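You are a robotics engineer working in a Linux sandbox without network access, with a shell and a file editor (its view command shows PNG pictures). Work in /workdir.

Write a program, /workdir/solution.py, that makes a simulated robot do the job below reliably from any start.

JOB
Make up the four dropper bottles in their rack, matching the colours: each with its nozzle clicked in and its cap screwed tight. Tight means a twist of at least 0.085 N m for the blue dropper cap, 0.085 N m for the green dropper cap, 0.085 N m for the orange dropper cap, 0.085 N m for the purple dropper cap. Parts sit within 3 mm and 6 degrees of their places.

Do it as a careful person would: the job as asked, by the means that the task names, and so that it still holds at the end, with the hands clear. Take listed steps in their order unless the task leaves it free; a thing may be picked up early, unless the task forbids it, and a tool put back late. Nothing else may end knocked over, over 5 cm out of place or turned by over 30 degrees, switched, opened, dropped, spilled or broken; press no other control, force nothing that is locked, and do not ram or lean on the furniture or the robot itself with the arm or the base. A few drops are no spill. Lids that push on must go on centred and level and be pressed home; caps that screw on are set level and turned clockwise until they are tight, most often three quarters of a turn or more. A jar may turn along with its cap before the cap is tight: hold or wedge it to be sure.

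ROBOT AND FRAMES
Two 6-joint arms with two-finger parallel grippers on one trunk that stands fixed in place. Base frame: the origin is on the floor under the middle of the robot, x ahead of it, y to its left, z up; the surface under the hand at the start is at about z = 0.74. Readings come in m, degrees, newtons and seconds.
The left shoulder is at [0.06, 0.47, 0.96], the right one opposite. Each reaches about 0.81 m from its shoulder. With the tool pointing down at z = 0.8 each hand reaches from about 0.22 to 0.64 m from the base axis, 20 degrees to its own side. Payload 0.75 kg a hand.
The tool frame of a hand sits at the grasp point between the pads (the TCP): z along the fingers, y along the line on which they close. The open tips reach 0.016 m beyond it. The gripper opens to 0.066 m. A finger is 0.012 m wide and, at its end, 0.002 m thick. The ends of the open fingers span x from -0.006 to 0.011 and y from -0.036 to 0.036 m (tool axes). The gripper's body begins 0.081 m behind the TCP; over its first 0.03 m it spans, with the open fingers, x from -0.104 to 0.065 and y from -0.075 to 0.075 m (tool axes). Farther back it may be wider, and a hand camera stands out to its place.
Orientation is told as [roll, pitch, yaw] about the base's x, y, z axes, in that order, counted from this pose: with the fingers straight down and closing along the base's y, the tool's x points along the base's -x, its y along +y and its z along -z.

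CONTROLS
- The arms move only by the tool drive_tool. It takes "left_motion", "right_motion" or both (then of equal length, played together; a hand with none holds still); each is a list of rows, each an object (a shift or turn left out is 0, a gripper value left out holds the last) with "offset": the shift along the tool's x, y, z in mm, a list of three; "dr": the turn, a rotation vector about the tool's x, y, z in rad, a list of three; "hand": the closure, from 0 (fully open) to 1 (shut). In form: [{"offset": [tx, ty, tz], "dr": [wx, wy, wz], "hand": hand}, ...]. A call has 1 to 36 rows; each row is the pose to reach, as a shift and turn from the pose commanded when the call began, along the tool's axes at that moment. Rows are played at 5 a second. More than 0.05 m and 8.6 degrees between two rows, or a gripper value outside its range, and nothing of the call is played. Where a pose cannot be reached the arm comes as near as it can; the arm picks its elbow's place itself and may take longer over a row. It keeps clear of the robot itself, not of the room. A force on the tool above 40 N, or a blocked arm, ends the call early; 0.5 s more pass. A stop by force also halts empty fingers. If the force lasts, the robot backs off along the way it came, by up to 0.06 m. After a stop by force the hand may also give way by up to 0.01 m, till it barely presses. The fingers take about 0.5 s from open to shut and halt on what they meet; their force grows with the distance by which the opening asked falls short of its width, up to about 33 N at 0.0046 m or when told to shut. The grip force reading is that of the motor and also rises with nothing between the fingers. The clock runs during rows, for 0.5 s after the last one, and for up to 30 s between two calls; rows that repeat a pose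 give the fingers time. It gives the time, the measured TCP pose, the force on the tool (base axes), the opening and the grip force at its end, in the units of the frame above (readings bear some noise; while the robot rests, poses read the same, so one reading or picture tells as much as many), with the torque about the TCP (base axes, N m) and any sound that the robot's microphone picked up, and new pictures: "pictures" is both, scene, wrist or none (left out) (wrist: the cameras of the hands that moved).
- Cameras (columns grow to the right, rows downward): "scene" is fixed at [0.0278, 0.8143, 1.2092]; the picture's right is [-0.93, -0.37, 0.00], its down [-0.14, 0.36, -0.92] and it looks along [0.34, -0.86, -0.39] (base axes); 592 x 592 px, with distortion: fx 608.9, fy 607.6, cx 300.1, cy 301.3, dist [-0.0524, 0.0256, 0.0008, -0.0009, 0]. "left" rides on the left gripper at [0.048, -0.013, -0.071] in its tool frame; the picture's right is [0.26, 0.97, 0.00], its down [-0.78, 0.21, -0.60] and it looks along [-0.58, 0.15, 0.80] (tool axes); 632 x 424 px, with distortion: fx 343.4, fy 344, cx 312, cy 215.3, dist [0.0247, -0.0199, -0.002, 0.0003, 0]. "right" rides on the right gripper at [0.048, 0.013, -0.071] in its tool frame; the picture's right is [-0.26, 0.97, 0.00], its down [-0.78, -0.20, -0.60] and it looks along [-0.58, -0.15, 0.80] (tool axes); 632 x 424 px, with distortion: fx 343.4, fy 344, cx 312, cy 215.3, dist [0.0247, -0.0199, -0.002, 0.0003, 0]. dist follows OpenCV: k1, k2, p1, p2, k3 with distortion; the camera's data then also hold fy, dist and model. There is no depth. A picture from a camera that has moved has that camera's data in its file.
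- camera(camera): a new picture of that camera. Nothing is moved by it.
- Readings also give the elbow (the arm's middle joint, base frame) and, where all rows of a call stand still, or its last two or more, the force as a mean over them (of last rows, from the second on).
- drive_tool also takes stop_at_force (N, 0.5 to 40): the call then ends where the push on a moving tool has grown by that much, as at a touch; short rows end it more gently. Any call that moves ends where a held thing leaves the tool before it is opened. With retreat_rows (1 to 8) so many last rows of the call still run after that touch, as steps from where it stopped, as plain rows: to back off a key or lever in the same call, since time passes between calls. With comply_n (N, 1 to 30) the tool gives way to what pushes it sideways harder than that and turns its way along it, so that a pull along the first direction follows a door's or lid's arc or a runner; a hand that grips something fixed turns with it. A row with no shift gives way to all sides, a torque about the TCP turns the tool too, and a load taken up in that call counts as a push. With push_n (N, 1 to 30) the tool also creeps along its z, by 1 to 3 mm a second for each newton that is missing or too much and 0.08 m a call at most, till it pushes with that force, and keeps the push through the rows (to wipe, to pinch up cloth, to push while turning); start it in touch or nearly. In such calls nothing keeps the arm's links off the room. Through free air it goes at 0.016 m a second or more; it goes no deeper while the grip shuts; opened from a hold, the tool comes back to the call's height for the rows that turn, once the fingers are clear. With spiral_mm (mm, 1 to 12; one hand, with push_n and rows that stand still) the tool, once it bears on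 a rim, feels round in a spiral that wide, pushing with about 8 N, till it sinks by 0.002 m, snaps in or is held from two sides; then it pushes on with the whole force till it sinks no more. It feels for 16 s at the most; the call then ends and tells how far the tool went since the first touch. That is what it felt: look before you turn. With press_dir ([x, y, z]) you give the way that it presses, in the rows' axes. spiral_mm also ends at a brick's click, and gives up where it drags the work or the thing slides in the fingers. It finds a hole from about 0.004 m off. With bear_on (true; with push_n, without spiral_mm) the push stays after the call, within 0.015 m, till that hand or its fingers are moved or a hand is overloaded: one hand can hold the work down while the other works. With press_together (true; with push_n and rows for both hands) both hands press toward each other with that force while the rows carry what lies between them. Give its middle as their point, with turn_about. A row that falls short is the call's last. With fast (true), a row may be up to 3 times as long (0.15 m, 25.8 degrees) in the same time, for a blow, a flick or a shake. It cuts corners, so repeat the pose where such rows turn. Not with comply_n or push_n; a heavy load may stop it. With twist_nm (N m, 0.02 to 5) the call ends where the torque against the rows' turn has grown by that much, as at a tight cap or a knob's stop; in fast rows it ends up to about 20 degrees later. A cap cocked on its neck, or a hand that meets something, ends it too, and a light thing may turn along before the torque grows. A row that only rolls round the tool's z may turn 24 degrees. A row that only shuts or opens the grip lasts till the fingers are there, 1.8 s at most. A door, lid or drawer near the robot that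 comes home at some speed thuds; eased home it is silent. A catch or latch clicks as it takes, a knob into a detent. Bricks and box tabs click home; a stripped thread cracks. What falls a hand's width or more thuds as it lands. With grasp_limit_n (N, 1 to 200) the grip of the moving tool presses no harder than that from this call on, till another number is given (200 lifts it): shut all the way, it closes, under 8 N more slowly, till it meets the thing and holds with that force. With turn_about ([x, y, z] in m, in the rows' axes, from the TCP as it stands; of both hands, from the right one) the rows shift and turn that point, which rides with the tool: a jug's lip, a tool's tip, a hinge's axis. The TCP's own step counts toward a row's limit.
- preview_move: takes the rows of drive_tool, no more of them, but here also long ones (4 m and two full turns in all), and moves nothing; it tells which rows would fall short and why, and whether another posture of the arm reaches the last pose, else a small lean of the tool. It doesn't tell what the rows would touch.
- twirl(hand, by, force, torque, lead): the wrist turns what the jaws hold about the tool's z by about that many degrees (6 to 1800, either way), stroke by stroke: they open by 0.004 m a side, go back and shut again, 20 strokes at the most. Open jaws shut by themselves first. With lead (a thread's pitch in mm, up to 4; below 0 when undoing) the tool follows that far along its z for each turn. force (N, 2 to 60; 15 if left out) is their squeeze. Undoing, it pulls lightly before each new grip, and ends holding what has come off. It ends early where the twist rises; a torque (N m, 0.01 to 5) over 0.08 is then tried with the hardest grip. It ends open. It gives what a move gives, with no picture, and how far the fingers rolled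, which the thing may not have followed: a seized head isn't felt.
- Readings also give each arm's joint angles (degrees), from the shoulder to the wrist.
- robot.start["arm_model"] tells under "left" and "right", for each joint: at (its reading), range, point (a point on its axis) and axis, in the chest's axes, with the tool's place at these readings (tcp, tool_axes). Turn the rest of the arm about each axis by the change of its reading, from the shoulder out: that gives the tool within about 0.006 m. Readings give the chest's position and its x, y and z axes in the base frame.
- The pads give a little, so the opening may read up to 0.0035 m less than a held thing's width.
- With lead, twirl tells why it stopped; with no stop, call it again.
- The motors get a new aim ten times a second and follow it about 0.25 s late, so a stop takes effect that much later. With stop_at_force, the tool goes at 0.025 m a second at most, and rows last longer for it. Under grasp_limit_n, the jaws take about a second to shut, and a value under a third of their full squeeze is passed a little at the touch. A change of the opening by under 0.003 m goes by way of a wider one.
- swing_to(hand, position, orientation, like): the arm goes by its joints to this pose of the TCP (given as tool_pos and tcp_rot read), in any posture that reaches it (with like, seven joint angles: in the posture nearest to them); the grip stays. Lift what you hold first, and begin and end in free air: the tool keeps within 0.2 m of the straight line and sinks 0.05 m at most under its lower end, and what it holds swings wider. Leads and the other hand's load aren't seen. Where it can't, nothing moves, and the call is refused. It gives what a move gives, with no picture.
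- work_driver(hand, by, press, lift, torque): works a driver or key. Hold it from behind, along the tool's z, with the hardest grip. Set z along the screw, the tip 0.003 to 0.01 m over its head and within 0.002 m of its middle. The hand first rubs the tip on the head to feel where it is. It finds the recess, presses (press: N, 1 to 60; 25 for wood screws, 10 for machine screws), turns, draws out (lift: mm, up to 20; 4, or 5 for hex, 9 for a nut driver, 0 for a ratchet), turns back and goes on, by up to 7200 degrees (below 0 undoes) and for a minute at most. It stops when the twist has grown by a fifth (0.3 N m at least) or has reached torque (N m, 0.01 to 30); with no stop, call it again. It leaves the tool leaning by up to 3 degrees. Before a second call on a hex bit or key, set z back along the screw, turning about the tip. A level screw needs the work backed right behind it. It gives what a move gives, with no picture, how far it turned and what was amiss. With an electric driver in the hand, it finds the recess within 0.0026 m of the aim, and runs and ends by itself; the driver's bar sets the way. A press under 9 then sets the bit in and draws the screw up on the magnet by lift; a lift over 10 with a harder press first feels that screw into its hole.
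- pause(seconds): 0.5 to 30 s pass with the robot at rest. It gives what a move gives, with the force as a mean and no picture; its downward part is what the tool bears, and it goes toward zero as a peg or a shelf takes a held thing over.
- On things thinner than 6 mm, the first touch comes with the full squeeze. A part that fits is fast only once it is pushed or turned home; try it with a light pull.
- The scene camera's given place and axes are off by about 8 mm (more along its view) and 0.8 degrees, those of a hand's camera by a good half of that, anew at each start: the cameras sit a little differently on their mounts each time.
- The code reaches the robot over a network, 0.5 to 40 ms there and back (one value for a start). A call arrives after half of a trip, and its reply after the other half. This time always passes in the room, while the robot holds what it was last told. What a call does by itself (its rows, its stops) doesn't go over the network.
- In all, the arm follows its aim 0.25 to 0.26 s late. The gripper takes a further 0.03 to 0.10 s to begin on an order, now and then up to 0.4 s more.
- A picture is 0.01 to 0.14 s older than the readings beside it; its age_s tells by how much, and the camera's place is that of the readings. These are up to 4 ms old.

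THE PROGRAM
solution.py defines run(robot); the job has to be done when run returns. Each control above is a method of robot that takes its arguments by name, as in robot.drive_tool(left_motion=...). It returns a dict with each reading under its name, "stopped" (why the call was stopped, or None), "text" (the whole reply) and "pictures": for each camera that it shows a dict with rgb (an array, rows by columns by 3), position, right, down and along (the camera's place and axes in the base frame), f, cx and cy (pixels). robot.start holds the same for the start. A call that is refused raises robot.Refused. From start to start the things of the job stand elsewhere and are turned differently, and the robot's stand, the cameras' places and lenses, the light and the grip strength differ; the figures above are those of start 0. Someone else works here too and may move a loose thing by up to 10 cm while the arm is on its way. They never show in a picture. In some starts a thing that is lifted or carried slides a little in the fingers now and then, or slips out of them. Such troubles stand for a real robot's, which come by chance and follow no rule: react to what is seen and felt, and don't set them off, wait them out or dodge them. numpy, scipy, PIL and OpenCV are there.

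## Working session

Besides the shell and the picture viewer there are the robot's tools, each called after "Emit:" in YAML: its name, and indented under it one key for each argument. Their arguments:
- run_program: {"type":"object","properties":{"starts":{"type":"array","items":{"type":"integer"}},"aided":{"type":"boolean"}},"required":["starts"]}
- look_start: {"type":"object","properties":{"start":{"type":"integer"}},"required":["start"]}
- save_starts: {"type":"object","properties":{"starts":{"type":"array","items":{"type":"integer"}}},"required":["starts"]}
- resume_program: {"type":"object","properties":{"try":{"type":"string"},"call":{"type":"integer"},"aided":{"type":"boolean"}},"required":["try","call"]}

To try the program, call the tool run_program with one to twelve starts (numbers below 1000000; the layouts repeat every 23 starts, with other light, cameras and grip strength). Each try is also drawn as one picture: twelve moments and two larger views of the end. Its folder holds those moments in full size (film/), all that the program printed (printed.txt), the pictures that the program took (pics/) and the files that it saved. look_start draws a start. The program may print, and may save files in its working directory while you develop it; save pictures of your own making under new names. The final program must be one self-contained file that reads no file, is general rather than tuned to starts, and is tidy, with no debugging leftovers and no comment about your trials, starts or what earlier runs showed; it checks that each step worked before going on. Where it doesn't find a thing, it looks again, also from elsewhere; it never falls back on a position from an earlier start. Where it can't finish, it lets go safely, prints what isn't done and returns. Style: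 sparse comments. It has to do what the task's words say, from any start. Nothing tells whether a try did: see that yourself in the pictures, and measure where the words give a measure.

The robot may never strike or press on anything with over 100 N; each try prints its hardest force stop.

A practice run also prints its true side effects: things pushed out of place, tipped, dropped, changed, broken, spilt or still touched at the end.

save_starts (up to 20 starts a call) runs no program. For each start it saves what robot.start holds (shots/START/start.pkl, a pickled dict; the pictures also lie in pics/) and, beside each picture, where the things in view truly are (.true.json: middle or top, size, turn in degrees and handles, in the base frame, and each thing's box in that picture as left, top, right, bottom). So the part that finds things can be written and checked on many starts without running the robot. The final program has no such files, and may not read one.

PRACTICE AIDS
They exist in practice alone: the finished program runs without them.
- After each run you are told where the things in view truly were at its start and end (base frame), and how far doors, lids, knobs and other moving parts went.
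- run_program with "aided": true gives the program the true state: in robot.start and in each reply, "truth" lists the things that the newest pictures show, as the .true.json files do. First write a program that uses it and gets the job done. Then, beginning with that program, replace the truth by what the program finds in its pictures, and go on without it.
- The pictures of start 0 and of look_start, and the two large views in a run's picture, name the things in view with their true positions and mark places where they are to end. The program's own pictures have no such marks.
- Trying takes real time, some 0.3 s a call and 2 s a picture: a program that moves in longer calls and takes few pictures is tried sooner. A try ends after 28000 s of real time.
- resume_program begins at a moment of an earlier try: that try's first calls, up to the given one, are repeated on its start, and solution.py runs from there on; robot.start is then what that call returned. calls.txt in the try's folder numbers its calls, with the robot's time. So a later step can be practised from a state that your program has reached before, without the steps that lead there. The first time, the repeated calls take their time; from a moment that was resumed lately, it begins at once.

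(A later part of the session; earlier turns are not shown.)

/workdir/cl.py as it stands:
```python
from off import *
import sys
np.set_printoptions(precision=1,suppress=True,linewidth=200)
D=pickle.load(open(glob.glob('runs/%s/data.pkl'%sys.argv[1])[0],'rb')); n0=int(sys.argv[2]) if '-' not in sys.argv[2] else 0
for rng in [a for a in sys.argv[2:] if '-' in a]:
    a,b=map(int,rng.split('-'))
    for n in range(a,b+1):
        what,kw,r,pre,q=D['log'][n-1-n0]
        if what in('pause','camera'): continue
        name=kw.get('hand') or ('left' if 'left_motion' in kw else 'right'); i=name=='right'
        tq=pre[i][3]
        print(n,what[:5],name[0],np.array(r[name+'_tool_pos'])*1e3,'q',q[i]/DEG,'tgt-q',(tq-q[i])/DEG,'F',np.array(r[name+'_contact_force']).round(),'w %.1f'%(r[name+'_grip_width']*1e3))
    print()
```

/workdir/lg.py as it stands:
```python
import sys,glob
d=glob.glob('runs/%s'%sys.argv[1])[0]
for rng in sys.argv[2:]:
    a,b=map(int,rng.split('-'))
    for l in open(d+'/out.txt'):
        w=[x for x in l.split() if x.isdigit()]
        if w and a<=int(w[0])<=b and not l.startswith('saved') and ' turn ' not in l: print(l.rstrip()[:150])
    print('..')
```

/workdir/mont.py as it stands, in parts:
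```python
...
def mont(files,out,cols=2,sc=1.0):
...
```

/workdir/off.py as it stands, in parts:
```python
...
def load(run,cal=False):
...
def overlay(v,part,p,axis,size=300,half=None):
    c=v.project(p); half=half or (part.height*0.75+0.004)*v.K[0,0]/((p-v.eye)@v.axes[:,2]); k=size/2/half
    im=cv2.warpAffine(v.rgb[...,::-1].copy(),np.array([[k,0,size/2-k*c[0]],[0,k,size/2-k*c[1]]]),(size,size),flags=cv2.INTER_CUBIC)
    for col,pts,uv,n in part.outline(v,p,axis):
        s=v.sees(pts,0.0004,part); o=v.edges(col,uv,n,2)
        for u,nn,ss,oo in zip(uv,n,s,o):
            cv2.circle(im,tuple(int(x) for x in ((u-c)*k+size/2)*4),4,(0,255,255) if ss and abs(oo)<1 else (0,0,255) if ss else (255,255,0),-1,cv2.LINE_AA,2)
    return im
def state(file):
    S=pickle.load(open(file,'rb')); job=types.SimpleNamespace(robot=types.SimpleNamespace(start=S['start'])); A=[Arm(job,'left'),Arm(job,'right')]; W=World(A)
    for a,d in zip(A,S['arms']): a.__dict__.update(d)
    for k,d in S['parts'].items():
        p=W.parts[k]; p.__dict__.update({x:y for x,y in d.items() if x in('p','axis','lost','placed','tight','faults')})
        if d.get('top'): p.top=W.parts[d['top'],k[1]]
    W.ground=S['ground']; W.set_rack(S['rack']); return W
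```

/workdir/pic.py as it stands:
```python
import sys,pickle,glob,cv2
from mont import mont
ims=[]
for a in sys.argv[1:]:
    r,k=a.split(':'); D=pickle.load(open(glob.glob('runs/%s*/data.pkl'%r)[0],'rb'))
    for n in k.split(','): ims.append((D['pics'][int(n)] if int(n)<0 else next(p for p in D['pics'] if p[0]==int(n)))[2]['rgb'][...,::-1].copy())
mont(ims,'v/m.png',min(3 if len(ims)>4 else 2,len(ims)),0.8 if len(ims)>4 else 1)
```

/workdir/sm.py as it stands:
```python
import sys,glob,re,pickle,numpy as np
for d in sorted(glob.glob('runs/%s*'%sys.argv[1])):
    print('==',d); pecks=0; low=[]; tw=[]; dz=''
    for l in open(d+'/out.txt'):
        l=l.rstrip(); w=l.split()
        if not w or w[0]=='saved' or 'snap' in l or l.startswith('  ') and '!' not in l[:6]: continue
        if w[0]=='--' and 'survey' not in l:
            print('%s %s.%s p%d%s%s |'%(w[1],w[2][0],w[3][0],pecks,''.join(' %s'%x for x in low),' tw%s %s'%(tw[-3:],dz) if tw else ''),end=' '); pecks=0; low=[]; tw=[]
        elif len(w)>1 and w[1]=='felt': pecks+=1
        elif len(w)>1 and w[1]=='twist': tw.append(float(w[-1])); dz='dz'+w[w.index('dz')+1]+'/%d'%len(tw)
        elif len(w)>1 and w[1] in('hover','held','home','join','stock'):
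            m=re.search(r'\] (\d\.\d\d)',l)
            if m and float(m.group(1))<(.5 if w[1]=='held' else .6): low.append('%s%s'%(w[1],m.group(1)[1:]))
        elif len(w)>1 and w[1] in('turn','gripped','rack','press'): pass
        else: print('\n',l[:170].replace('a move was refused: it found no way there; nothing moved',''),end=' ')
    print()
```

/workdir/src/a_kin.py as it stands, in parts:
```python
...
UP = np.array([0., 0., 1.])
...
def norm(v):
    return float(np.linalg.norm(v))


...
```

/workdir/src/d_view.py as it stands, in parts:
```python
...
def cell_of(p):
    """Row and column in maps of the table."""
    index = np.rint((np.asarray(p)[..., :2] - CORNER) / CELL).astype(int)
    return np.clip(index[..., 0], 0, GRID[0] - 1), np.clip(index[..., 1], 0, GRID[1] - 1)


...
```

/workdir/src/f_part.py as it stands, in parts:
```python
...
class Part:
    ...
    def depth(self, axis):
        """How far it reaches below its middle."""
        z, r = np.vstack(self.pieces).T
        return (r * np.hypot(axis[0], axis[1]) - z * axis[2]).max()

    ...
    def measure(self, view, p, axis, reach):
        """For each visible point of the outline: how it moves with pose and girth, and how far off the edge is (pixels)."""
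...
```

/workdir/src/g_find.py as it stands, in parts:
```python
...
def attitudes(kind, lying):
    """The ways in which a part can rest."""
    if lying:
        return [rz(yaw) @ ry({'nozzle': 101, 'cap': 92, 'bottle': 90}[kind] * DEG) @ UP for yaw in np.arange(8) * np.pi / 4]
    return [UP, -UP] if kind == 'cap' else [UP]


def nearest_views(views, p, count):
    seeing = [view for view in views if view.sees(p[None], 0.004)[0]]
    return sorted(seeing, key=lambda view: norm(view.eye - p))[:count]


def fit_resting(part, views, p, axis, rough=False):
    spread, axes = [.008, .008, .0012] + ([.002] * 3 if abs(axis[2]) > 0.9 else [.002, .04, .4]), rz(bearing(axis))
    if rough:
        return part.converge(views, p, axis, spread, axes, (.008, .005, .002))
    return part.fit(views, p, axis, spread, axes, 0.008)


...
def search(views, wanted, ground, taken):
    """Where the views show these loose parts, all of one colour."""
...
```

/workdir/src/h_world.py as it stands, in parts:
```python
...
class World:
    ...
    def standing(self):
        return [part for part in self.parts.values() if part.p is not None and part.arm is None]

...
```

View /workdir/v/m.png

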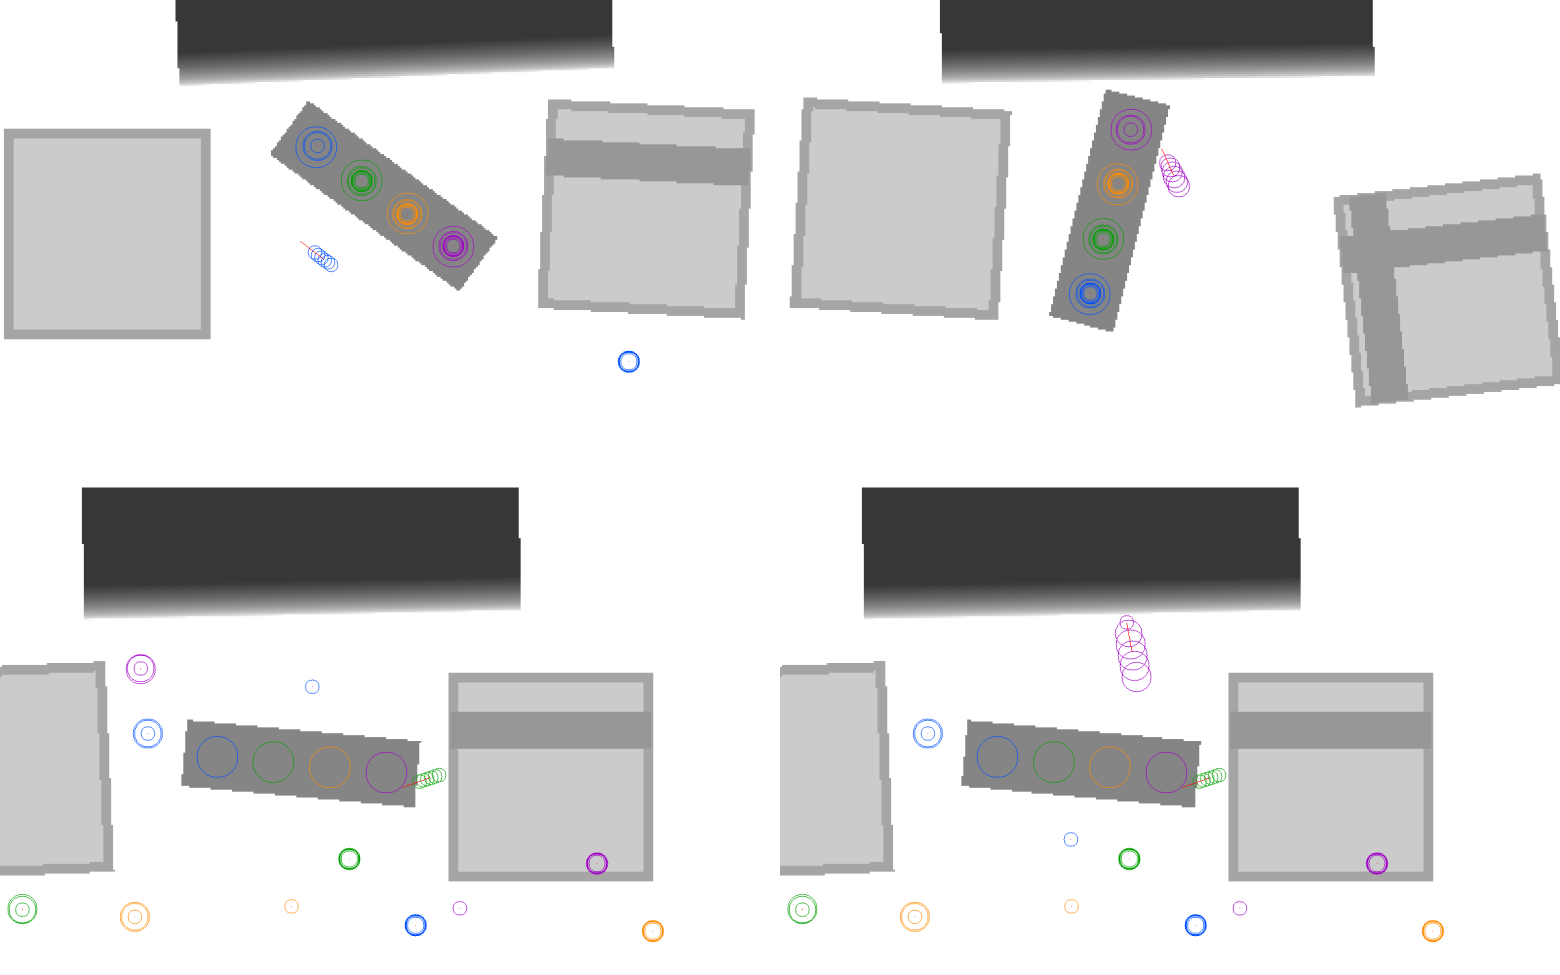

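```bash
cd /workdir; python sm.py 037 | cut -c1-260 | head -120
```

```text
== runs/037_start10

 -- 112 survey rms 0.29 lost [] err [('green bottle', array([-6.6,  3.4,  0. ])), ('orange nozzle', array([-6.2,  3.6,  0. ]))] odd [] 
 123 INJECT drop purple bottle [425.5 100.  839.8] 
 125 FAULT the held thing left the tool @ travel < bring < set_down < fetch < attempt 148 p.b p0 stock.16 | 180 p.b p0 | 217 o.b p1 | 255 p.b p1 | 286 g.b p1 | 315 b.b p1 | 353 o.n p1 | 387 p.n p1 | 
    ! 400 swing_to stopped (right hand): the held thing left the tool; the commanded pose is now the measured one thud 
 400 FAULT the right arm stopped: stopped (right hand): the held thing left the tool; the commanded pose is now the measured one @ swing < glide < travel < travel < bring 425 b.n p0 stock.55 stock.00 | 468 g.n p1 | 512 b.n p0 | 
    !! 527 swing_to Refusal('') 
 529 INJECT drop blue nozzle [444.3 391.6 788.6] 
 531 FAULT the held thing left the tool @ travel < bring < set_down < fetch < attempt 555 b.n p0 stock.44 stock.00 | 601 p.b p0 hover.14 | 799 p.b p0 hover.00 | 841 p.b p0 hover.09 | 972 p.b p0 hover.16 | 
 e "solution.py", line 917, in search 
 ValueError: need at least one array to concatenate 
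 calls 1063 pics 188 clock 0 real 1584 cpu 66 
== runs/037_start11

 -- 114 survey rms 0.20 lost [] err [] odd [('green nozzle', array([-0.3,  0.9, -0.2]))] 142 g.n p0 | 
 142 FAULT no way to take hold of a part @ fetch < attempt 162 g.n p0 | 
 162 FAULT no way to take hold of a part @ fetch < attempt 179 g.n p0 | 
 179 FAULT no way to take hold of a part @ fetch < attempt 196 g.n p0 | 
 207 INJECT drop purple bottle [470.2  41.3 862.7] 
 209 FAULT the held thing left the tool @ travel < bring < approach < insert < seat_bottle 230 p.b p0 stock.12 | 250 p.b p0 | 
 250 FAULT no way to take hold of a part @ fetch < attempt 268 p.b p0 | 299 o.b p1 | 350 g.b p2 | 387 b.b p1 | 424 o.n p1 | 458 b.n p1 | 
 476 INJECT drop blue cap [382.   54.9 870. ] 
    ! 477 drive_tool None thud 
 478 FAULT the held thing left the tool @ travel < bring < approach < insert < seat_cap 499 b.c p0 stock.00 | 506 b.c p0 hover.00 | 527 b.c p0 | 606 o.c p1 | 
    !! 620 swing_to Refusal('') 
    !! 621 swing_to Refusal('') 635 b.c p0 | 688 b.c p1 | 798 o.b p1 tw[0.2, 0.18, 0.21] dz40/24 | 885 b.b p1 tw[0.16, 0.18, 0.23] dz40/7 | 
 885 FAULT no way to take hold of a part @ fetch < attempt 905 p.b p0 | 
 905 FAULT no way to take hold of a part @ fetch < attempt 922 p.b p0 | 
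 922 FAULT no way to take hold of a part @ fetch < attempt 939 g.n p0 | 
 Traceback (most recent call last): 
 <run_path>.Fault: dev stop 
 calls 939 pics 114 clock 0 real 1726 cpu 103 
== runs/037_start16

 -- 112 survey rms 0.19 lost [] err [] odd [] 146 p.b p1 | 
 156 INJECT drop orange bottle [521.3 203.4 844.4] 
 158 FAULT the held thing left the tool @ travel < bring < approach < insert < seat_bottle 180 o.b p0 stock.26 | 215 o.b p1 | 251 g.b p1 | 287 b.b p1 | 294 p.n p0 hover.00 | 317 p.n p0 | 351 p.n p1 | 386 o.n p1 | 419 g.n p1 | 451 b.n p1 | 481 p.c p0 | 
 496 INJECT drop purple cap [501.2 -21.3 836.7] 
 498 FAULT the held thing left the tool @ travel < bring < approach < insert < seat_cap 520 p.c p0 stock.58 stock.15 | 
 526 FAULT out of reach of the right arm @ through < line < move < settle < close_on 544 p.c p0 stock.59 | 827 g.c p18 held.47 | 892 b.c p1 | 
 904 INJECT drop orange cap [490.7  21.9 910.1] 
    ! 905 drive_tool None thud 
 906 FAULT the held thing left the tool @ travel < bring < approach < insert < seat_cap 929 o.c p0 stock.58 stock.22 | 964 o.c p0 | 1059 o.c p1 | 
 1147 FAULT the rack is not where it was @ sight_rack < approach < insert < seat_bottle < fetch 1190 o.b p0 tw[0.15, 0.2, 0.19] dz41/15 | 1301 g.b p1 tw[0.16, 0.29, 0.21] dz40/17 | 1396 b.b p1 tw[0.15, 0.18, 0.26] dz41/12 | 1432 o.b p1 | 
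 1432 FAULT no way to take hold of a part @ fetch < attempt 1453 p.c p0 stock.43 | 
 1469 FAULT no way to take hold of a part @ fetch < attempt 1487 p.b p0 | 
 1487 FAULT no way to take hold of a part @ fetch < attempt 1505 p.b p0 | 
 1505 FAULT no way to take hold of a part @ fetch < attempt 1523 p.b p0 | 
 Traceback (most recent call last): 
 <run_path>.Fault: dev stop 
 calls 1523 pics 143 clock 0 real 2846 cpu 87 
== runs/037_start2

 -- 114 survey rms 0.23 lost [] err [('purple bottle', array([ 7. , -1.3,  0. ]))] odd [] 146 p.b p1 | 178 o.b p1 | 211 g.b p1 | 243 b.b p1 | 
 256 INJECT drop blue nozzle [ 353.1 -332.1  814.8] 
 258 FAULT the held thing left the tool @ travel < bring < set_down < fetch < attempt 279 b.n p0 stock.00 | 312 b.n p0 | 
    !! 329 swing_to Refusal('') 
    !! 331 swing_to Refusal('') 344 b.n p0 | 381 g.n p1 | 
 393 INJECT drop blue nozzle [453.   67.3 831.5] 
 395 FAULT the held thing left the tool @ travel < bring < approach < insert < seat_nozzle 417 b.n p0 stock.00 | 448 o.n p1 | 479 p.n p1 | 503 g.c p0 | 580 g.c p1 | 652 o.c p1 | 707 p.c p1 | 824 g.b p1 tw[0.18, 0.23, 0.24] dz41/21 | 947 o.b p1 tw[0.18, 0.18, 0
 1036 FAULT no way to take hold of a part @ fetch < attempt 1057 b.n p0 | 
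 1057 FAULT no way to take hold of a part @ fetch < attempt 1075 b.n p0 | 
 1075 FAULT no way to take hold of a part @ fetch < attempt 1093 b.n p0 | 
 1093 FAULT no way to take hold of a part @ fetch < attempt 1111 b.n p0 | 
 UNDONE ['the blue nozzle is not clicked in', 'the blue cap is not screwed tight'] 
 calls 1127 pics 119 clock 0 real 2085 cpu 70 
```

```bash
cd /workdir; python lg.py 037_start16 545-830 1100-1150 515-527; python lg.py 037_start10 400-430 530-610
```

```text
550 hover green cap [508.2 -98.4 757.2] 0.91 err [ 2.2  1.6 -0.8] t0 y47
554 gripped green cap  0.0  r loc [-3.9  0.   6. ] lean 40/-0 w 20.8 F 0
560 held green cap [458.5  82.8 868. ] 0.51 err [ 2.5  2.8 -1. ] t1 y89 r loc [-4.5 -0.4  7.2] lean 40/1 w 20.7 F 3
560 home green bottle [473.4  66.5 780.8] 0.92 err [-0.6 -0.5  0.8] t0 y-124
564 felt green cap [473.7  65.9 833.1] 11.4 err [ 2.7  3.9 -0.9] t2 y89 rel [-2. -2.] bt2 F 6
576 felt green cap [472.9  66.2 833.4] 11.6 err [ 1.9  3.2 -0.6] t3 y89 rel [-1. -2.] bt2 F 6
588 felt green cap [472.6  65.7 833.5] 11.7 err [ 2.6  3.7 -0.5] t1 y89 rel [-2. -2.] bt3 F 6
595 felt green cap [474.2  64.8 833.6] 11.9 err [ 2.2  3.8 -0.4] t2 y89 rel [-1. -3.] bt3 F 5
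607 felt green cap [472.4  64.6 833.7] 12.0 err [ 2.4  3.6 -1.3] t1 y90 rel [-2. -2.] bt4 F 6
614 felt green cap [475.1  67.1 833.2] 11.5 err [ 2.1  4.1 -0.8] t2 y90 rel [-1. -3.] bt1 F 6
618 held green cap [455.4  78.6 869. ] 0.47 err [ 2.4  2.6 -1. ] t2 y89 r loc [-4.9 -0.2  7.6] lean 40/1 w 20.8 F -5
618 home green bottle [473.6  67.5 780.8] 0.89 err [-0.4  0.5  0.8] t0 y-124
630 felt green cap [473.2  66.3 833.1] 11.4 err [ 2.2  4.3 -0.9] t2 y88 rel [-2. -3.] bt3 F 6
641 felt green cap [472.2  66.4 833.3] 11.5 err [ 2.2  4.4 -0.7] t1 y89 rel [-2. -2.] bt3 F 4
647 felt green cap [473.9  67.9 832.7] 11.0 err [ 2.9  3.9 -1.3] t1 y89 rel [-2. -2.] bt2 F 6
657 felt green cap [475.3  66.7 832.6] 10.9 err [ 2.3  3.7 -1.4] t1 y89 rel [-1. -2.] bt2 F 8
669 felt green cap [474.3  70.4 832.7] 10.9 err [ 2.3  4.4 -1.3] t2 y89 rel [-2. -1.] bt0 F 6
674 felt green cap [472.6  66.2 833.2] 11.5 err [ 2.6  4.2 -0.8] t2 y89 rel [-2. -2.] bt3 F 7
678 held green cap [456.7  80.3 868.7] 0.50 err [ 2.7  3.3 -1.3] t2 y89 r loc [-5.2 -0.2  7.6] lean 40/2 w 20.8 F -4
678 home green bottle [473.5  68.  780.3] 0.92 err [-0.5  1.   0.3] t0 y-124
687 felt green cap [474.1  68.3 832.8] 11.5 err [ 3.1  4.3 -1.2] t2 y88 rel [-1. -3.] bt2 F 8
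695 felt green cap [474.5  65.9 832.9] 11.6 err [ 2.5  3.9 -1.1] t2 y89 rel [-1. -2.] bt2 F 6
701 felt green cap [475.7  69.3 832.6] 11.2 err [ 2.7  4.3 -1.4] t2 y88 rel [-2. -2.] bt0 F 9
713 felt green cap [472.4  68.1 833. ] 11.7 err [ 2.4  4.1 -1. ] t2 y88 rel [-2. -2.] bt2 F 6
719 felt green cap [472.9  65.8 833.2] 11.8 err [ 2.9  3.8 -0.8] t3 y88 rel [-2. -2.] bt3 F 7
731 felt green cap [472.2  67.2 824.5] 3.2 err [ 2.2  4.2 -1.5] t2 y88 rel [1. 0.] bt6 F 5
827 home green bottle [473.8  66.3 781.1] 0.78 err [-0.2  0.3  1.1] t0 y119
-- 827 green cap clock 0 real 1519
..
1105 twist rel 109 bot y115 t2 dz 41 T -0.06 load 0.06
1106 twist rel 101 bot y115 t2 dz 41 T -0.05 load 0.08
1107 twist rel 92 bot y115 t2 dz 41 T -0.03 load 0.03
1108 twist rel 85 bot y115 t2 dz 41 T -0.07 load 0.08
1109 twist rel 77 bot y115 t2 dz 41 T -0.05 load 0.07
1110 twist rel 68 bot y115 t2 dz 41 T 0.00 load 0.01
1111 twist rel 61 bot y115 t2 dz 40 T -0.09 load 0.08
1112 twist rel 52 bot y115 t2 dz 41 T -0.07 load 0.06
1113 twist rel 45 bot y115 t2 dz 41 T -0.07 load 0.08
1114 twist rel 36 bot y115 t2 dz 41 T -0.06 load 0.06
1115 twist rel 29 bot y115 t2 dz 41 T -0.09 load 0.09
1116 twist rel 21 bot y115 t3 dz 41 T -0.14 load 0.15
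1121 twist rel 14 bot y115 t1 dz 41 T -0.14 load 0.15
1122 twist rel 7 bot y115 t1 dz 41 T -0.19 load 0.20
1123 twist rel 3 bot y115 t1 dz 41 T -0.20 load 0.19
1130 join orange bottle [342.1  99.6 849.3] 0.78 err [1.1 0.6 0.3] t1 y115 r loc [0.3 0.2 4.9] lean 91/-1 w 28.5 F 1
1135 gripped orange bottle  0.0  l loc [14.5 -0.  41.6] lean 26/-0 w 20.7 F -0
1147 held orange bottle [490.8  29.9 818.1] 0.71 err [1.8 0.9 0.1] t1 y141 l loc [14.9 -0.1 41.3] lean 26/-0 w 20.7 F 3
1147 FAULT the rack is not where it was @ sight_rack < approach < insert < seat_bottle < fetch
..
520 stock blue bottle [418.6  82.2 779.8] 0.78 err [ 0.6  1.2 -0.2] t0 y167
520 stock green bottle [474.7  68.3 779.9] 0.74 err [ 0.7  1.3 -0.1] t0 y-124
520 stock orange bottle [531.6  53.9 779.9] 0.84 err [ 0.6  1.9 -0.1] t0 y-116
520 stock purple bottle [587.6  40.6 779.9] 0.58 err [ 1.6  1.6 -0.1] t0 y115
520 stock purple cap [594.2  43.9 830.5] 0.15 err [55.2 49.9 79.5] t97 y-47
-- 520 purple cap clock 0 real 874
526 hover purple cap [540.1  -3.8 750.4] 0.85 err [ 1.1  2.2 -0.6] t97 y-47
526 FAULT out of reach of the right arm @ through < line < move < settle < close_on
..
   ! 400 swing_to stopped (right hand): the held thing left the tool; the commanded pose is now the measured one thud
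400 FAULT the right arm stopped: stopped (right hand): the held thing left the tool; the commanded pose is now the measured one @ swing < glide < trav
425 stock blue bottle [415.   60.7 779.7] 0.83 err [-5.   3.7 -0.3] t0 y-39
425 stock green bottle [459.5  24.  779.6] 0.70 err [-5.5  3.  -0.4] t0 y-103
425 stock orange bottle [504.4 -13.  779.8] 0.73 err [-5.6  4.  -0.2] t0 y93
425 stock purple bottle [549.8 -50.  779.9] 0.55 err [-4.2  4.  -0.1] t0 y73
425 stock blue nozzle [415.3  60.6 823.5] 0.00 err [   0.3 -381.4   72.5] t101 y-101
-- 425 blue nozzle clock 0 real 739
..
531 FAULT the held thing left the tool @ travel < bring < set_down < fetch < attempt
555 stock blue bottle [414.7  60.4 779.7] 0.76 err [-5.3  3.4 -0.3] t0 y-39
555 stock green bottle [460.   24.  779.5] 0.81 err [-5.   4.  -0.5] t0 y-103
555 stock orange bottle [504.2 -12.9 779.7] 0.82 err [-5.8  4.1 -0.3] t0 y93
555 stock purple bottle [549.1 -49.5 780.9] 0.44 err [-4.9  4.5  0.9] t0 y73
555 stock blue nozzle [415.1  60.5 823.5] 0.00 err [ -30.9 -343.5   67.5] t180 y-155
-- 555 blue nozzle clock 0 real 930
601 hover purple bottle [ 419.3 -201.9  776.5] 0.14 err [-134.7 -147.9   -3.5] t0 y73
-- 601 purple bottle clock 0 real 990
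..
```

```bash
cd /workdir; cat ims.py mont.py; python - <<'E'
import pickle
for r in ('037_start16','037_start10'):
    D=pickle.load(open('/workdir/runs/%s/data.pkl'%r,'rb')); print([p[0] for p in D['pics']])
E
```

```text
import sys,pickle,glob
from mont import mont
ims=[]
for a in sys.argv[1:]:
    r,*k=a.split(':'); I=pickle.load(open(glob.glob('runs/%s*/ims.pkl'%r)[0],'rb'))
    ims+=I[int(k[0] or 0):int(k[1]) if len(k)>1 and k[1] else None] if k else I
mont(ims,'v/m.png',min(6,len(ims)))
import sys,cv2,numpy as np
def mont(files,out,cols=2,sc=1.0):
    ims=[cv2.imread(f) if isinstance(f,str) else f for f in files]
    h=max(i.shape[0] for i in ims); w=max(i.shape[1] for i in ims)
    ims=[cv2.copyMakeBorder(i,0,h-i.shape[0],0,w-i.shape[1],cv2.BORDER_CONSTANT) for i in ims]
    for i,f in zip(ims,files):
        if isinstance(f,str): cv2.putText(i,f.split('/')[-1][:-4],(3,14),0,.5,(0,255,255),1)
    while len(ims)%cols: ims.append(ims[0]*0)
    m=np.vstack([np.hstack(ims[i:i+cols]) for i in range(0,len(ims),cols)])
    if sc!=1: m=cv2.resize(m,None,fx=sc,fy=sc,interpolation=cv2.INTER_AREA if sc<1 else cv2.INTER_CUBIC)
    cv2.imwrite(out,m)
if __name__=='__main__':
    mont(sys.argv[4:],sys.argv[1],int(sys.argv[2]),float(sys.argv[3]))
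PAL=[(200,0,0),(0,150,0),(0,0,220),(0,150,200),(160,0,160),(120,120,0),(0,0,0),(120,120,120)]
def plot(series,W=250,H=220,title='',line=False):
    im=np.full((H,W,3),255,np.uint8)
    X=np.concatenate([s[0] for s in series]);Y=np.concatenate([s[1] for s in series])
    x0,x1,y0,y1=X.min(),X.max()+1e-9,Y.min(),Y.max()+1e-9
    P=lambda x,y:(int(10+(x-x0)/(x1-x0)*(W-20)),int(H-20-(y-y0)/(y1-y0)*(H-40)))
    cv2.line(im,P(x0,0),P(x1,0),(200,200,200)); cv2.line(im,P(0,y0),P(0,y1),(200,200,200))
    for k,(x,y) in enumerate(series):
        pts=[P(a,b) for a,b in zip(x,y)]
        for p in pts: cv2.circle(im,p,2,PAL[k%8],-1)
        if line: cv2.polylines(im,[np.array(pts)],False,PAL[k%8])
    cv2.putText(im,f'{title} y[{y0:.2f},{y1:.2f}]',(2,12),0,.4,(0,0,0)); cv2.putText(im,f'x[{x0:.2f},{x1:.2f}]',(2,H-4),0,.4,(0,0,0))
    cv2.rectangle(im,(0,0),(W-1,H-1),(0,0,0))
    return im
[7, 10, 13, 16, 19, 22, 25, 29, 32, 35, 38, 41, 44, 47, 51, 54, 58, 61, 64, 67, 71, 75, 78, 84, 89, 92, 96, 99, 103, 106, 109, 112, 117, 127, 146, 150, 168, 172, 176, 180, 184, 194, 215, 219, 229, 251, 256, 266, 287, 294, 298, 307, 325, 336, 351, 355, 363, 386, 392, 402, 419, 424, 435, 451, 456, 468, 489, 508, 512, 516, 520, 526, 532, 536, 540, 544, 550, 560, 618, 678, 827, 835, 847, 892, 898, 916, 920, 925, 929, 935, 950, 972, 981, 1059, 1062, 1074, 1081, 1098, 1130, 1147, 1151, 1154, 1178, 1182, 1186, 1190, 1195, 1206, 1213, 1224, 1255, 1275, 1301, 1305, 1313, 1321, 1333, 1356, 1374, 1396, 1400, 1413, 1432, 1441, 1445, 1449, 1453, 1457, 1461, 1465, 1469, 1475, 1479, 1483, 1487, 1493, 1497, 1501, 1505, 1511, 1515, 1519, 1523]
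[7, 10, 13, 16, 19, 22, 25, 29, 32, 35, 38, 41, 44, 47, 51, 55, 58, 62, 65, 68, 71, 75, 78, 84, 87, 90, 94, 98, 101, 104, 108, 112, 116, 135, 139, 144, 148, 153, 165, 185, 198, 217, 224, 233, 255, 261, 269, 286, 290, 301, 315, 320, 332, 353, 360, 369, 387, 391, 411, 416, 421, 425, 431, 445, 468, 473, 477, 481, 485, 489, 502, 518, 542, 546, 550, 555, 562, 566, 570, 574, 580, 584, 588, 592, 601, 608, 613, 621, 625, 629, 633, 642, 645, 649, 652, 657, 661, 667, 670, 674, 678, 682, 685, 689, 693, 699, 703, 707, 713, 717, 721, 725, 729, 735, 739, 742, 746, 749, 753, 757, 761, 765, 770, 774, 778, 782, 785, 789, 792, 799, 805, 808, 812, 816, 822, 826, 830, 834, 841, 846, 854, 860, 864, 868, 872, 876, 880, 884, 887, 891, 895, 899, 902, 906, 911, 917, 920, 924, 928, 934, 938, 942, 945, 951, 955, 959, 963, 972, 979, 983, 991, 995, 999, 1003, 1012, 1015, 1019, 1022, 1027, 1031, 1037, 1040, 1044, 1048, 1052, 1055, 1059, 1063]
```

```bash
cd /workdir; python pic.py 037_start16:560,1147,618,1151
```

```text
(no output)
```

View /workdir/v/m.png

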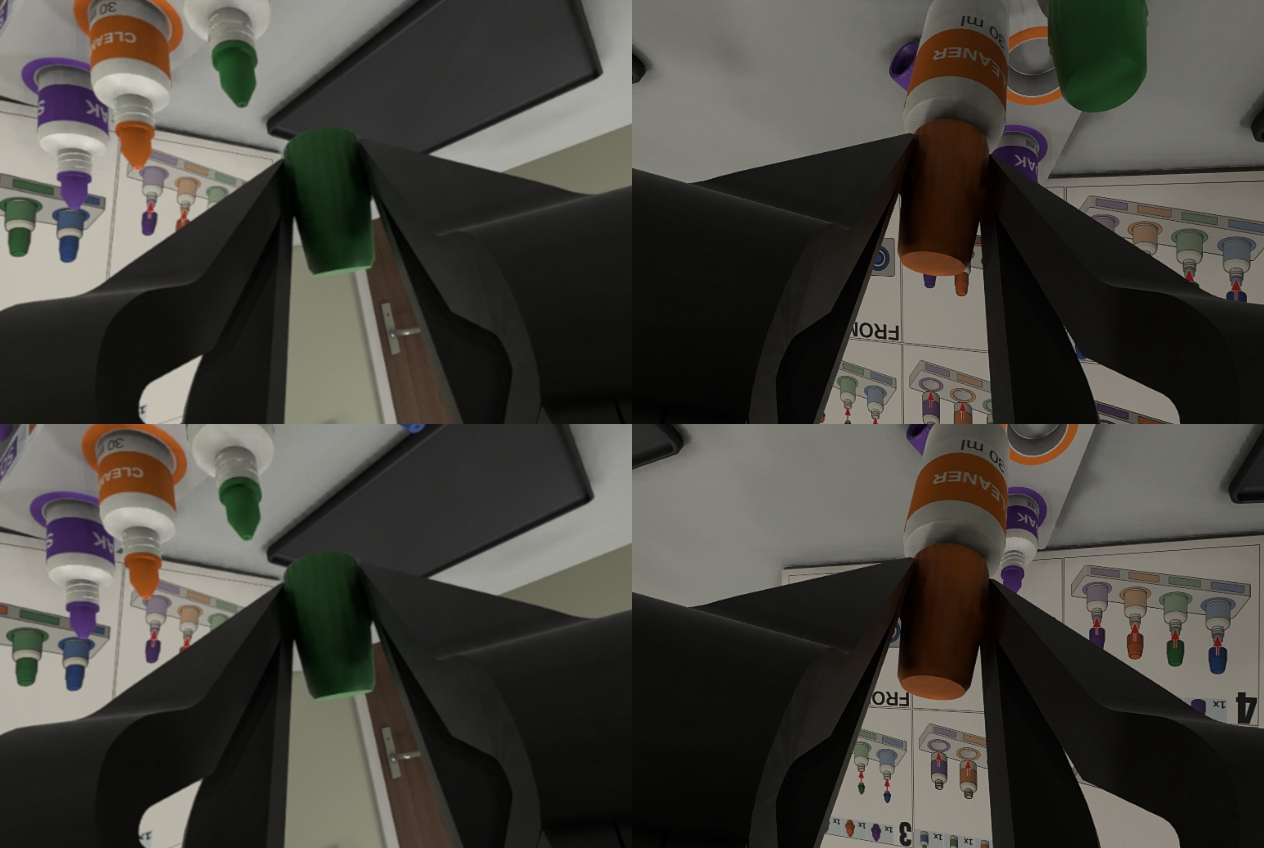

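```bash
cd /workdir; cat > t50.py <<'E'
from off import *
D,A,V=load('runs/037_start10',True); W=state('runs/037_start10/n555.pkl'); byn={v.n:v for v in V}
for v in V:
    err=[p for p in D['pics'] if p[0]==v.n][0][6]
T=byn[555].T
for k in T:
    if 'purple' in k or 'blue' in k: print(k,np.array(T[k]['centre'])*1e3,T[k]['tilt'])
print([(p.name,p.p*1e3) for p in W.standing() if p.colour in('purple','blue')])
part=W.parts['bottle','purple']; taken=[p.p for p in W.standing() if p is not part]
ns=[v.n for v in V if v.n>555]
for i in range(0,60,4):
    vs=[byn[n] for n in ns[i:i+4]]
    try: r=search(vs,[part],W.heights,taken)
    except Exception as e: print('ERR',e); continue
    for p,ax in r.values(): 
        near=nearest_views(vs,p,6); print(ns[i:i+4],p*1e3,ax,len(near),'%.2f'%fit_resting(part,near,p,ax)[2],[(len(m),np.isfinite(m[:,7]).sum()) for m in (part.measure(v,p,ax,.001) for v in near)])
part=W.parts['nozzle','blue']; c=np.array(T['blue nozzle']['centre'])
near=nearest_views([v for v in V if v.n>535],c,8); print([(v.n,'%.2f'%norm(v.eye-c)) for v in near])
for ax in [UP,-UP]+attitudes('nozzle',True):
    print(ax,[ '%.2f'%fit_resting(part,near[i:i+n],np.r_[c[:2]+[-.005,.004],W.heights[cell_of(c)]+part.depth(ax)],ax)[2] for i,n in((0,4),(4,4),(0,1),(1,1))])
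from mont import mont
mont([overlay(v,part,*fit_resting(part,near[:4],np.r_[c[:2]+[-.005,.004],W.heights[cell_of(c)]+.012],-UP)[:2]) for v in near],'v/m.png',4)
E
python t50.py
```

```text
blue bottle [420.  57. 780.] 0
purple bottle [554. -54. 780.] 0
blue nozzle [446. 404. 756.] 180
blue cap [ 558. -157.  762.] 0
purple nozzle [554. -54. 819.] 2
purple cap [ 408. -235.  762.] 0
[('blue bottle', array([414.73,  60.41, 779.7 ])), ('purple bottle', array([549.79, -50.04, 779.85])), ('blue nozzle', array([440.33, 416.89, 750.99])), ('blue cap', array([ 553.54, -153.73,  762.03])), ('purple cap', array([ 403.75, -232.44,  762.01]))]
[580, 584, 588, 592] [ 427.61 -199.89  778.01] [-0. -0.  1.] 2 0.00 [(43, np.int64(0)), (66, np.int64(1))]
[601, 608, 613, 621] [549.93 -49.83 774.  ] [ 0. -0.  1.] 3 0.71 [(72, np.int64(18)), (65, np.int64(23)), (63, np.int64(33))]
[645, 649, 652, 657] [551.53 -72.53 796.02] [ 0. -0.  1.] 1 0.64 [(65, np.int64(20))]
[693, 699, 703, 707] [ 404.58 -237.59  759.46] [-0.96  0.27  0.01] 1 0.57 [(64, np.int64(40))]
[778, 782, 785, 789] [546.88 -17.37 796.  ] [-0.  0.  1.] 1 0.84 [(21, np.int64(20))]
[812, 816, 822, 826] [ 405.32 -227.47  762.19] [ 0.91 -0.39  0.1 ] 1 0.89 [(23, np.int64(23))]
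[(782, '0.32'), (749, '0.32'), (792, '0.34'), (789, '0.37'), (785, '0.38'), (765, '0.38'), (757, '0.38'), (778, '0.39')]
[0. 0. 1.] ['0.83', '0.70', '0.87', '0.69']
[-0. -0. -1.] ['0.86', '0.89', '0.88', '0.75']
[ 0.98  0.   -0.19] ['0.46', '0.39', '0.43', '0.55']
[ 0.69  0.69 -0.19] ['0.35', '0.39', '0.37', '0.40']
[ 0.    0.98 -0.19] ['0.44', '0.53', '0.37', '0.57']
[-0.69  0.69 -0.19] ['0.54', '0.33', '0.40', '0.73']
[-0.98  0.   -0.19] ['0.43', '0.33', '0.25', '0.69']
[-0.69 -0.69 -0.19] ['0.31', '0.47', '0.39', '0.46']
[-0.   -0.98 -0.19] ['0.41', '0.51', '0.41', '0.48']
[ 0.69 -0.69 -0.19] ['0.46', '0.41', '0.42', '0.49']
```

```bash
cd /workdir; python lg.py 037_start10 387-400; python cl.py 037_start10 391-401; grep -n "slip\|left the" runs/*/out.txt | grep -v "INJECT\|travel < bring < \(set_down\|approach\)" | cut -c1-170 | tail -20; ls runs/037_start10; cat runs/037_start10/printed.txt | head -20
```

```text
387 home purple bottle [547.8 -50.9 780.8] 0.71 err [-6.2  3.1  0.8] t0 y73
-- 387 purple nozzle clock 0 real 687
391 hover blue nozzle [ 597.4 -305.1  751.3] 0.92 err [-3.6  3.9 -0.7] t0 y12
397 gripped blue nozzle  0.0  r loc [ 3.1  0.  16.3] lean 24/-0 w 9.7 F 1
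   ! 400 swing_to stopped (right hand): the held thing left the tool; the commanded pose is now the measured one thud
400 FAULT the right arm stopped: stopped (right hand): the held thing left the tool; the commanded pose is now the measured one @ swing < glide < trav
..
392 drive r [ 591.  -303.2  780.1] q [18.1 40.3 88.8 -4.2 25.9 -0.7] tgt-q [-0.  -0.2  0.2  0.4 -0.3 -0.6] F [-11.  -5.   4.] w 22.6
393 drive r [ 595.9 -299.9  769.6] q [18.1 42.3 87.3 -3.2 25.  -2. ] tgt-q [-0.  -0.2  0.2 -0.7  0.   0.7] F [-12.  -5.   4.] w 22.6
394 drive r [ 596.4 -299.8  767.5] q [18.1 42.7 87.2 -3.2 24.9 -2. ] tgt-q [ 0.  -0.1  0.1 -0.7  0.1  0.7] F [-11.  -3.   4.] w 22.6
395 drive r [ 596.6 -300.2  767.6] q [18.1 42.7 87.1 -3.6 24.9 -1.2] tgt-q [-0.  -0.1  0.1 -0.2  0.1 -0.1] F [2. 1. 1.] w 22.6
396 drive r [ 596.4 -301.1  767.4] q [18.1 42.7 87.  -4.1 25.3 -0.9] tgt-q [-0.  -0.2  0.3  0.3 -0.3 -0.4] F [-3. -1. -2.] w 22.6
397 drive r [ 596.5 -301.   768.5] q [18.1 42.6 87.1 -4.2 25.3 -0.9] tgt-q [-0.   0.1 -0.1  0.1  0.  -0.1] F [-2. -1.  1.] w 9.7
398 drive r [ 597.1 -301.6  817.5] q [18.1 37.  86.4 -3.8 31.6 -1.1] tgt-q [-0.  -0.1  0.2 -0.2 -0.1  0.1] F [ 0. -0. -7.] w 9.6
399 swing r [428.6  59.3 939.6] q [55.7 41.  56.3 -2.4 50.7 -4.1] tgt-q [-0.5 -0.1  0.1 -0.2 -0.   0.1] F [-11. -16.  -2.] w 9.6
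400 swing r [429.   51.  865.2] q [55.2 47.8 56.1 -2.2 51.  -4.3] tgt-q [-0.1  0.1  0.3 -0.3 -0.3  0.2] F [ 3.  5. -5.] w 0.2
401 swing r [429.3  50.8 865.4] q [55.3 47.7 56.2 -2.5 50.8 -4.1] tgt-q [-0.   0.1 -0.2  0.3  0.2 -0.2] F [ 2.  3. -1.] w 0.2

runs/031_start0/out.txt:78:   ! 449 drive_tool stopped in row 2 (right hand): the held thing left the tool; the commanded pose is now the measured one None
runs/037_start10/out.txt:69:   ! 400 swing_to stopped (right hand): the held thing left the tool; the commanded pose is now the measured one thud
runs/037_start10/out.txt:70:400 FAULT the right arm stopped: stopped (right hand): the held thing left the tool; the commanded pose is now the measured one @ swing < glid
calls.txt
data.pkl
film
film.png
ims.pkl
n112.pkl
n148.pkl
n180.pkl
n217.pkl
n255.pkl
n286.pkl
n315.pkl
n353.pkl
n387.pkl
n425.pkl
n468.pkl
n512.pkl
n555.pkl
n601.pkl
n799.pkl
n841.pkl
n972.pkl
out.txt
pics
printed.txt
solution.py
Trying again: the held thing left the tool.
Trying again: the right arm stopped: stopped (right hand): the held thing left the tool; the commanded pose is now the measured one.
Trying again: the held thing left the tool.
```

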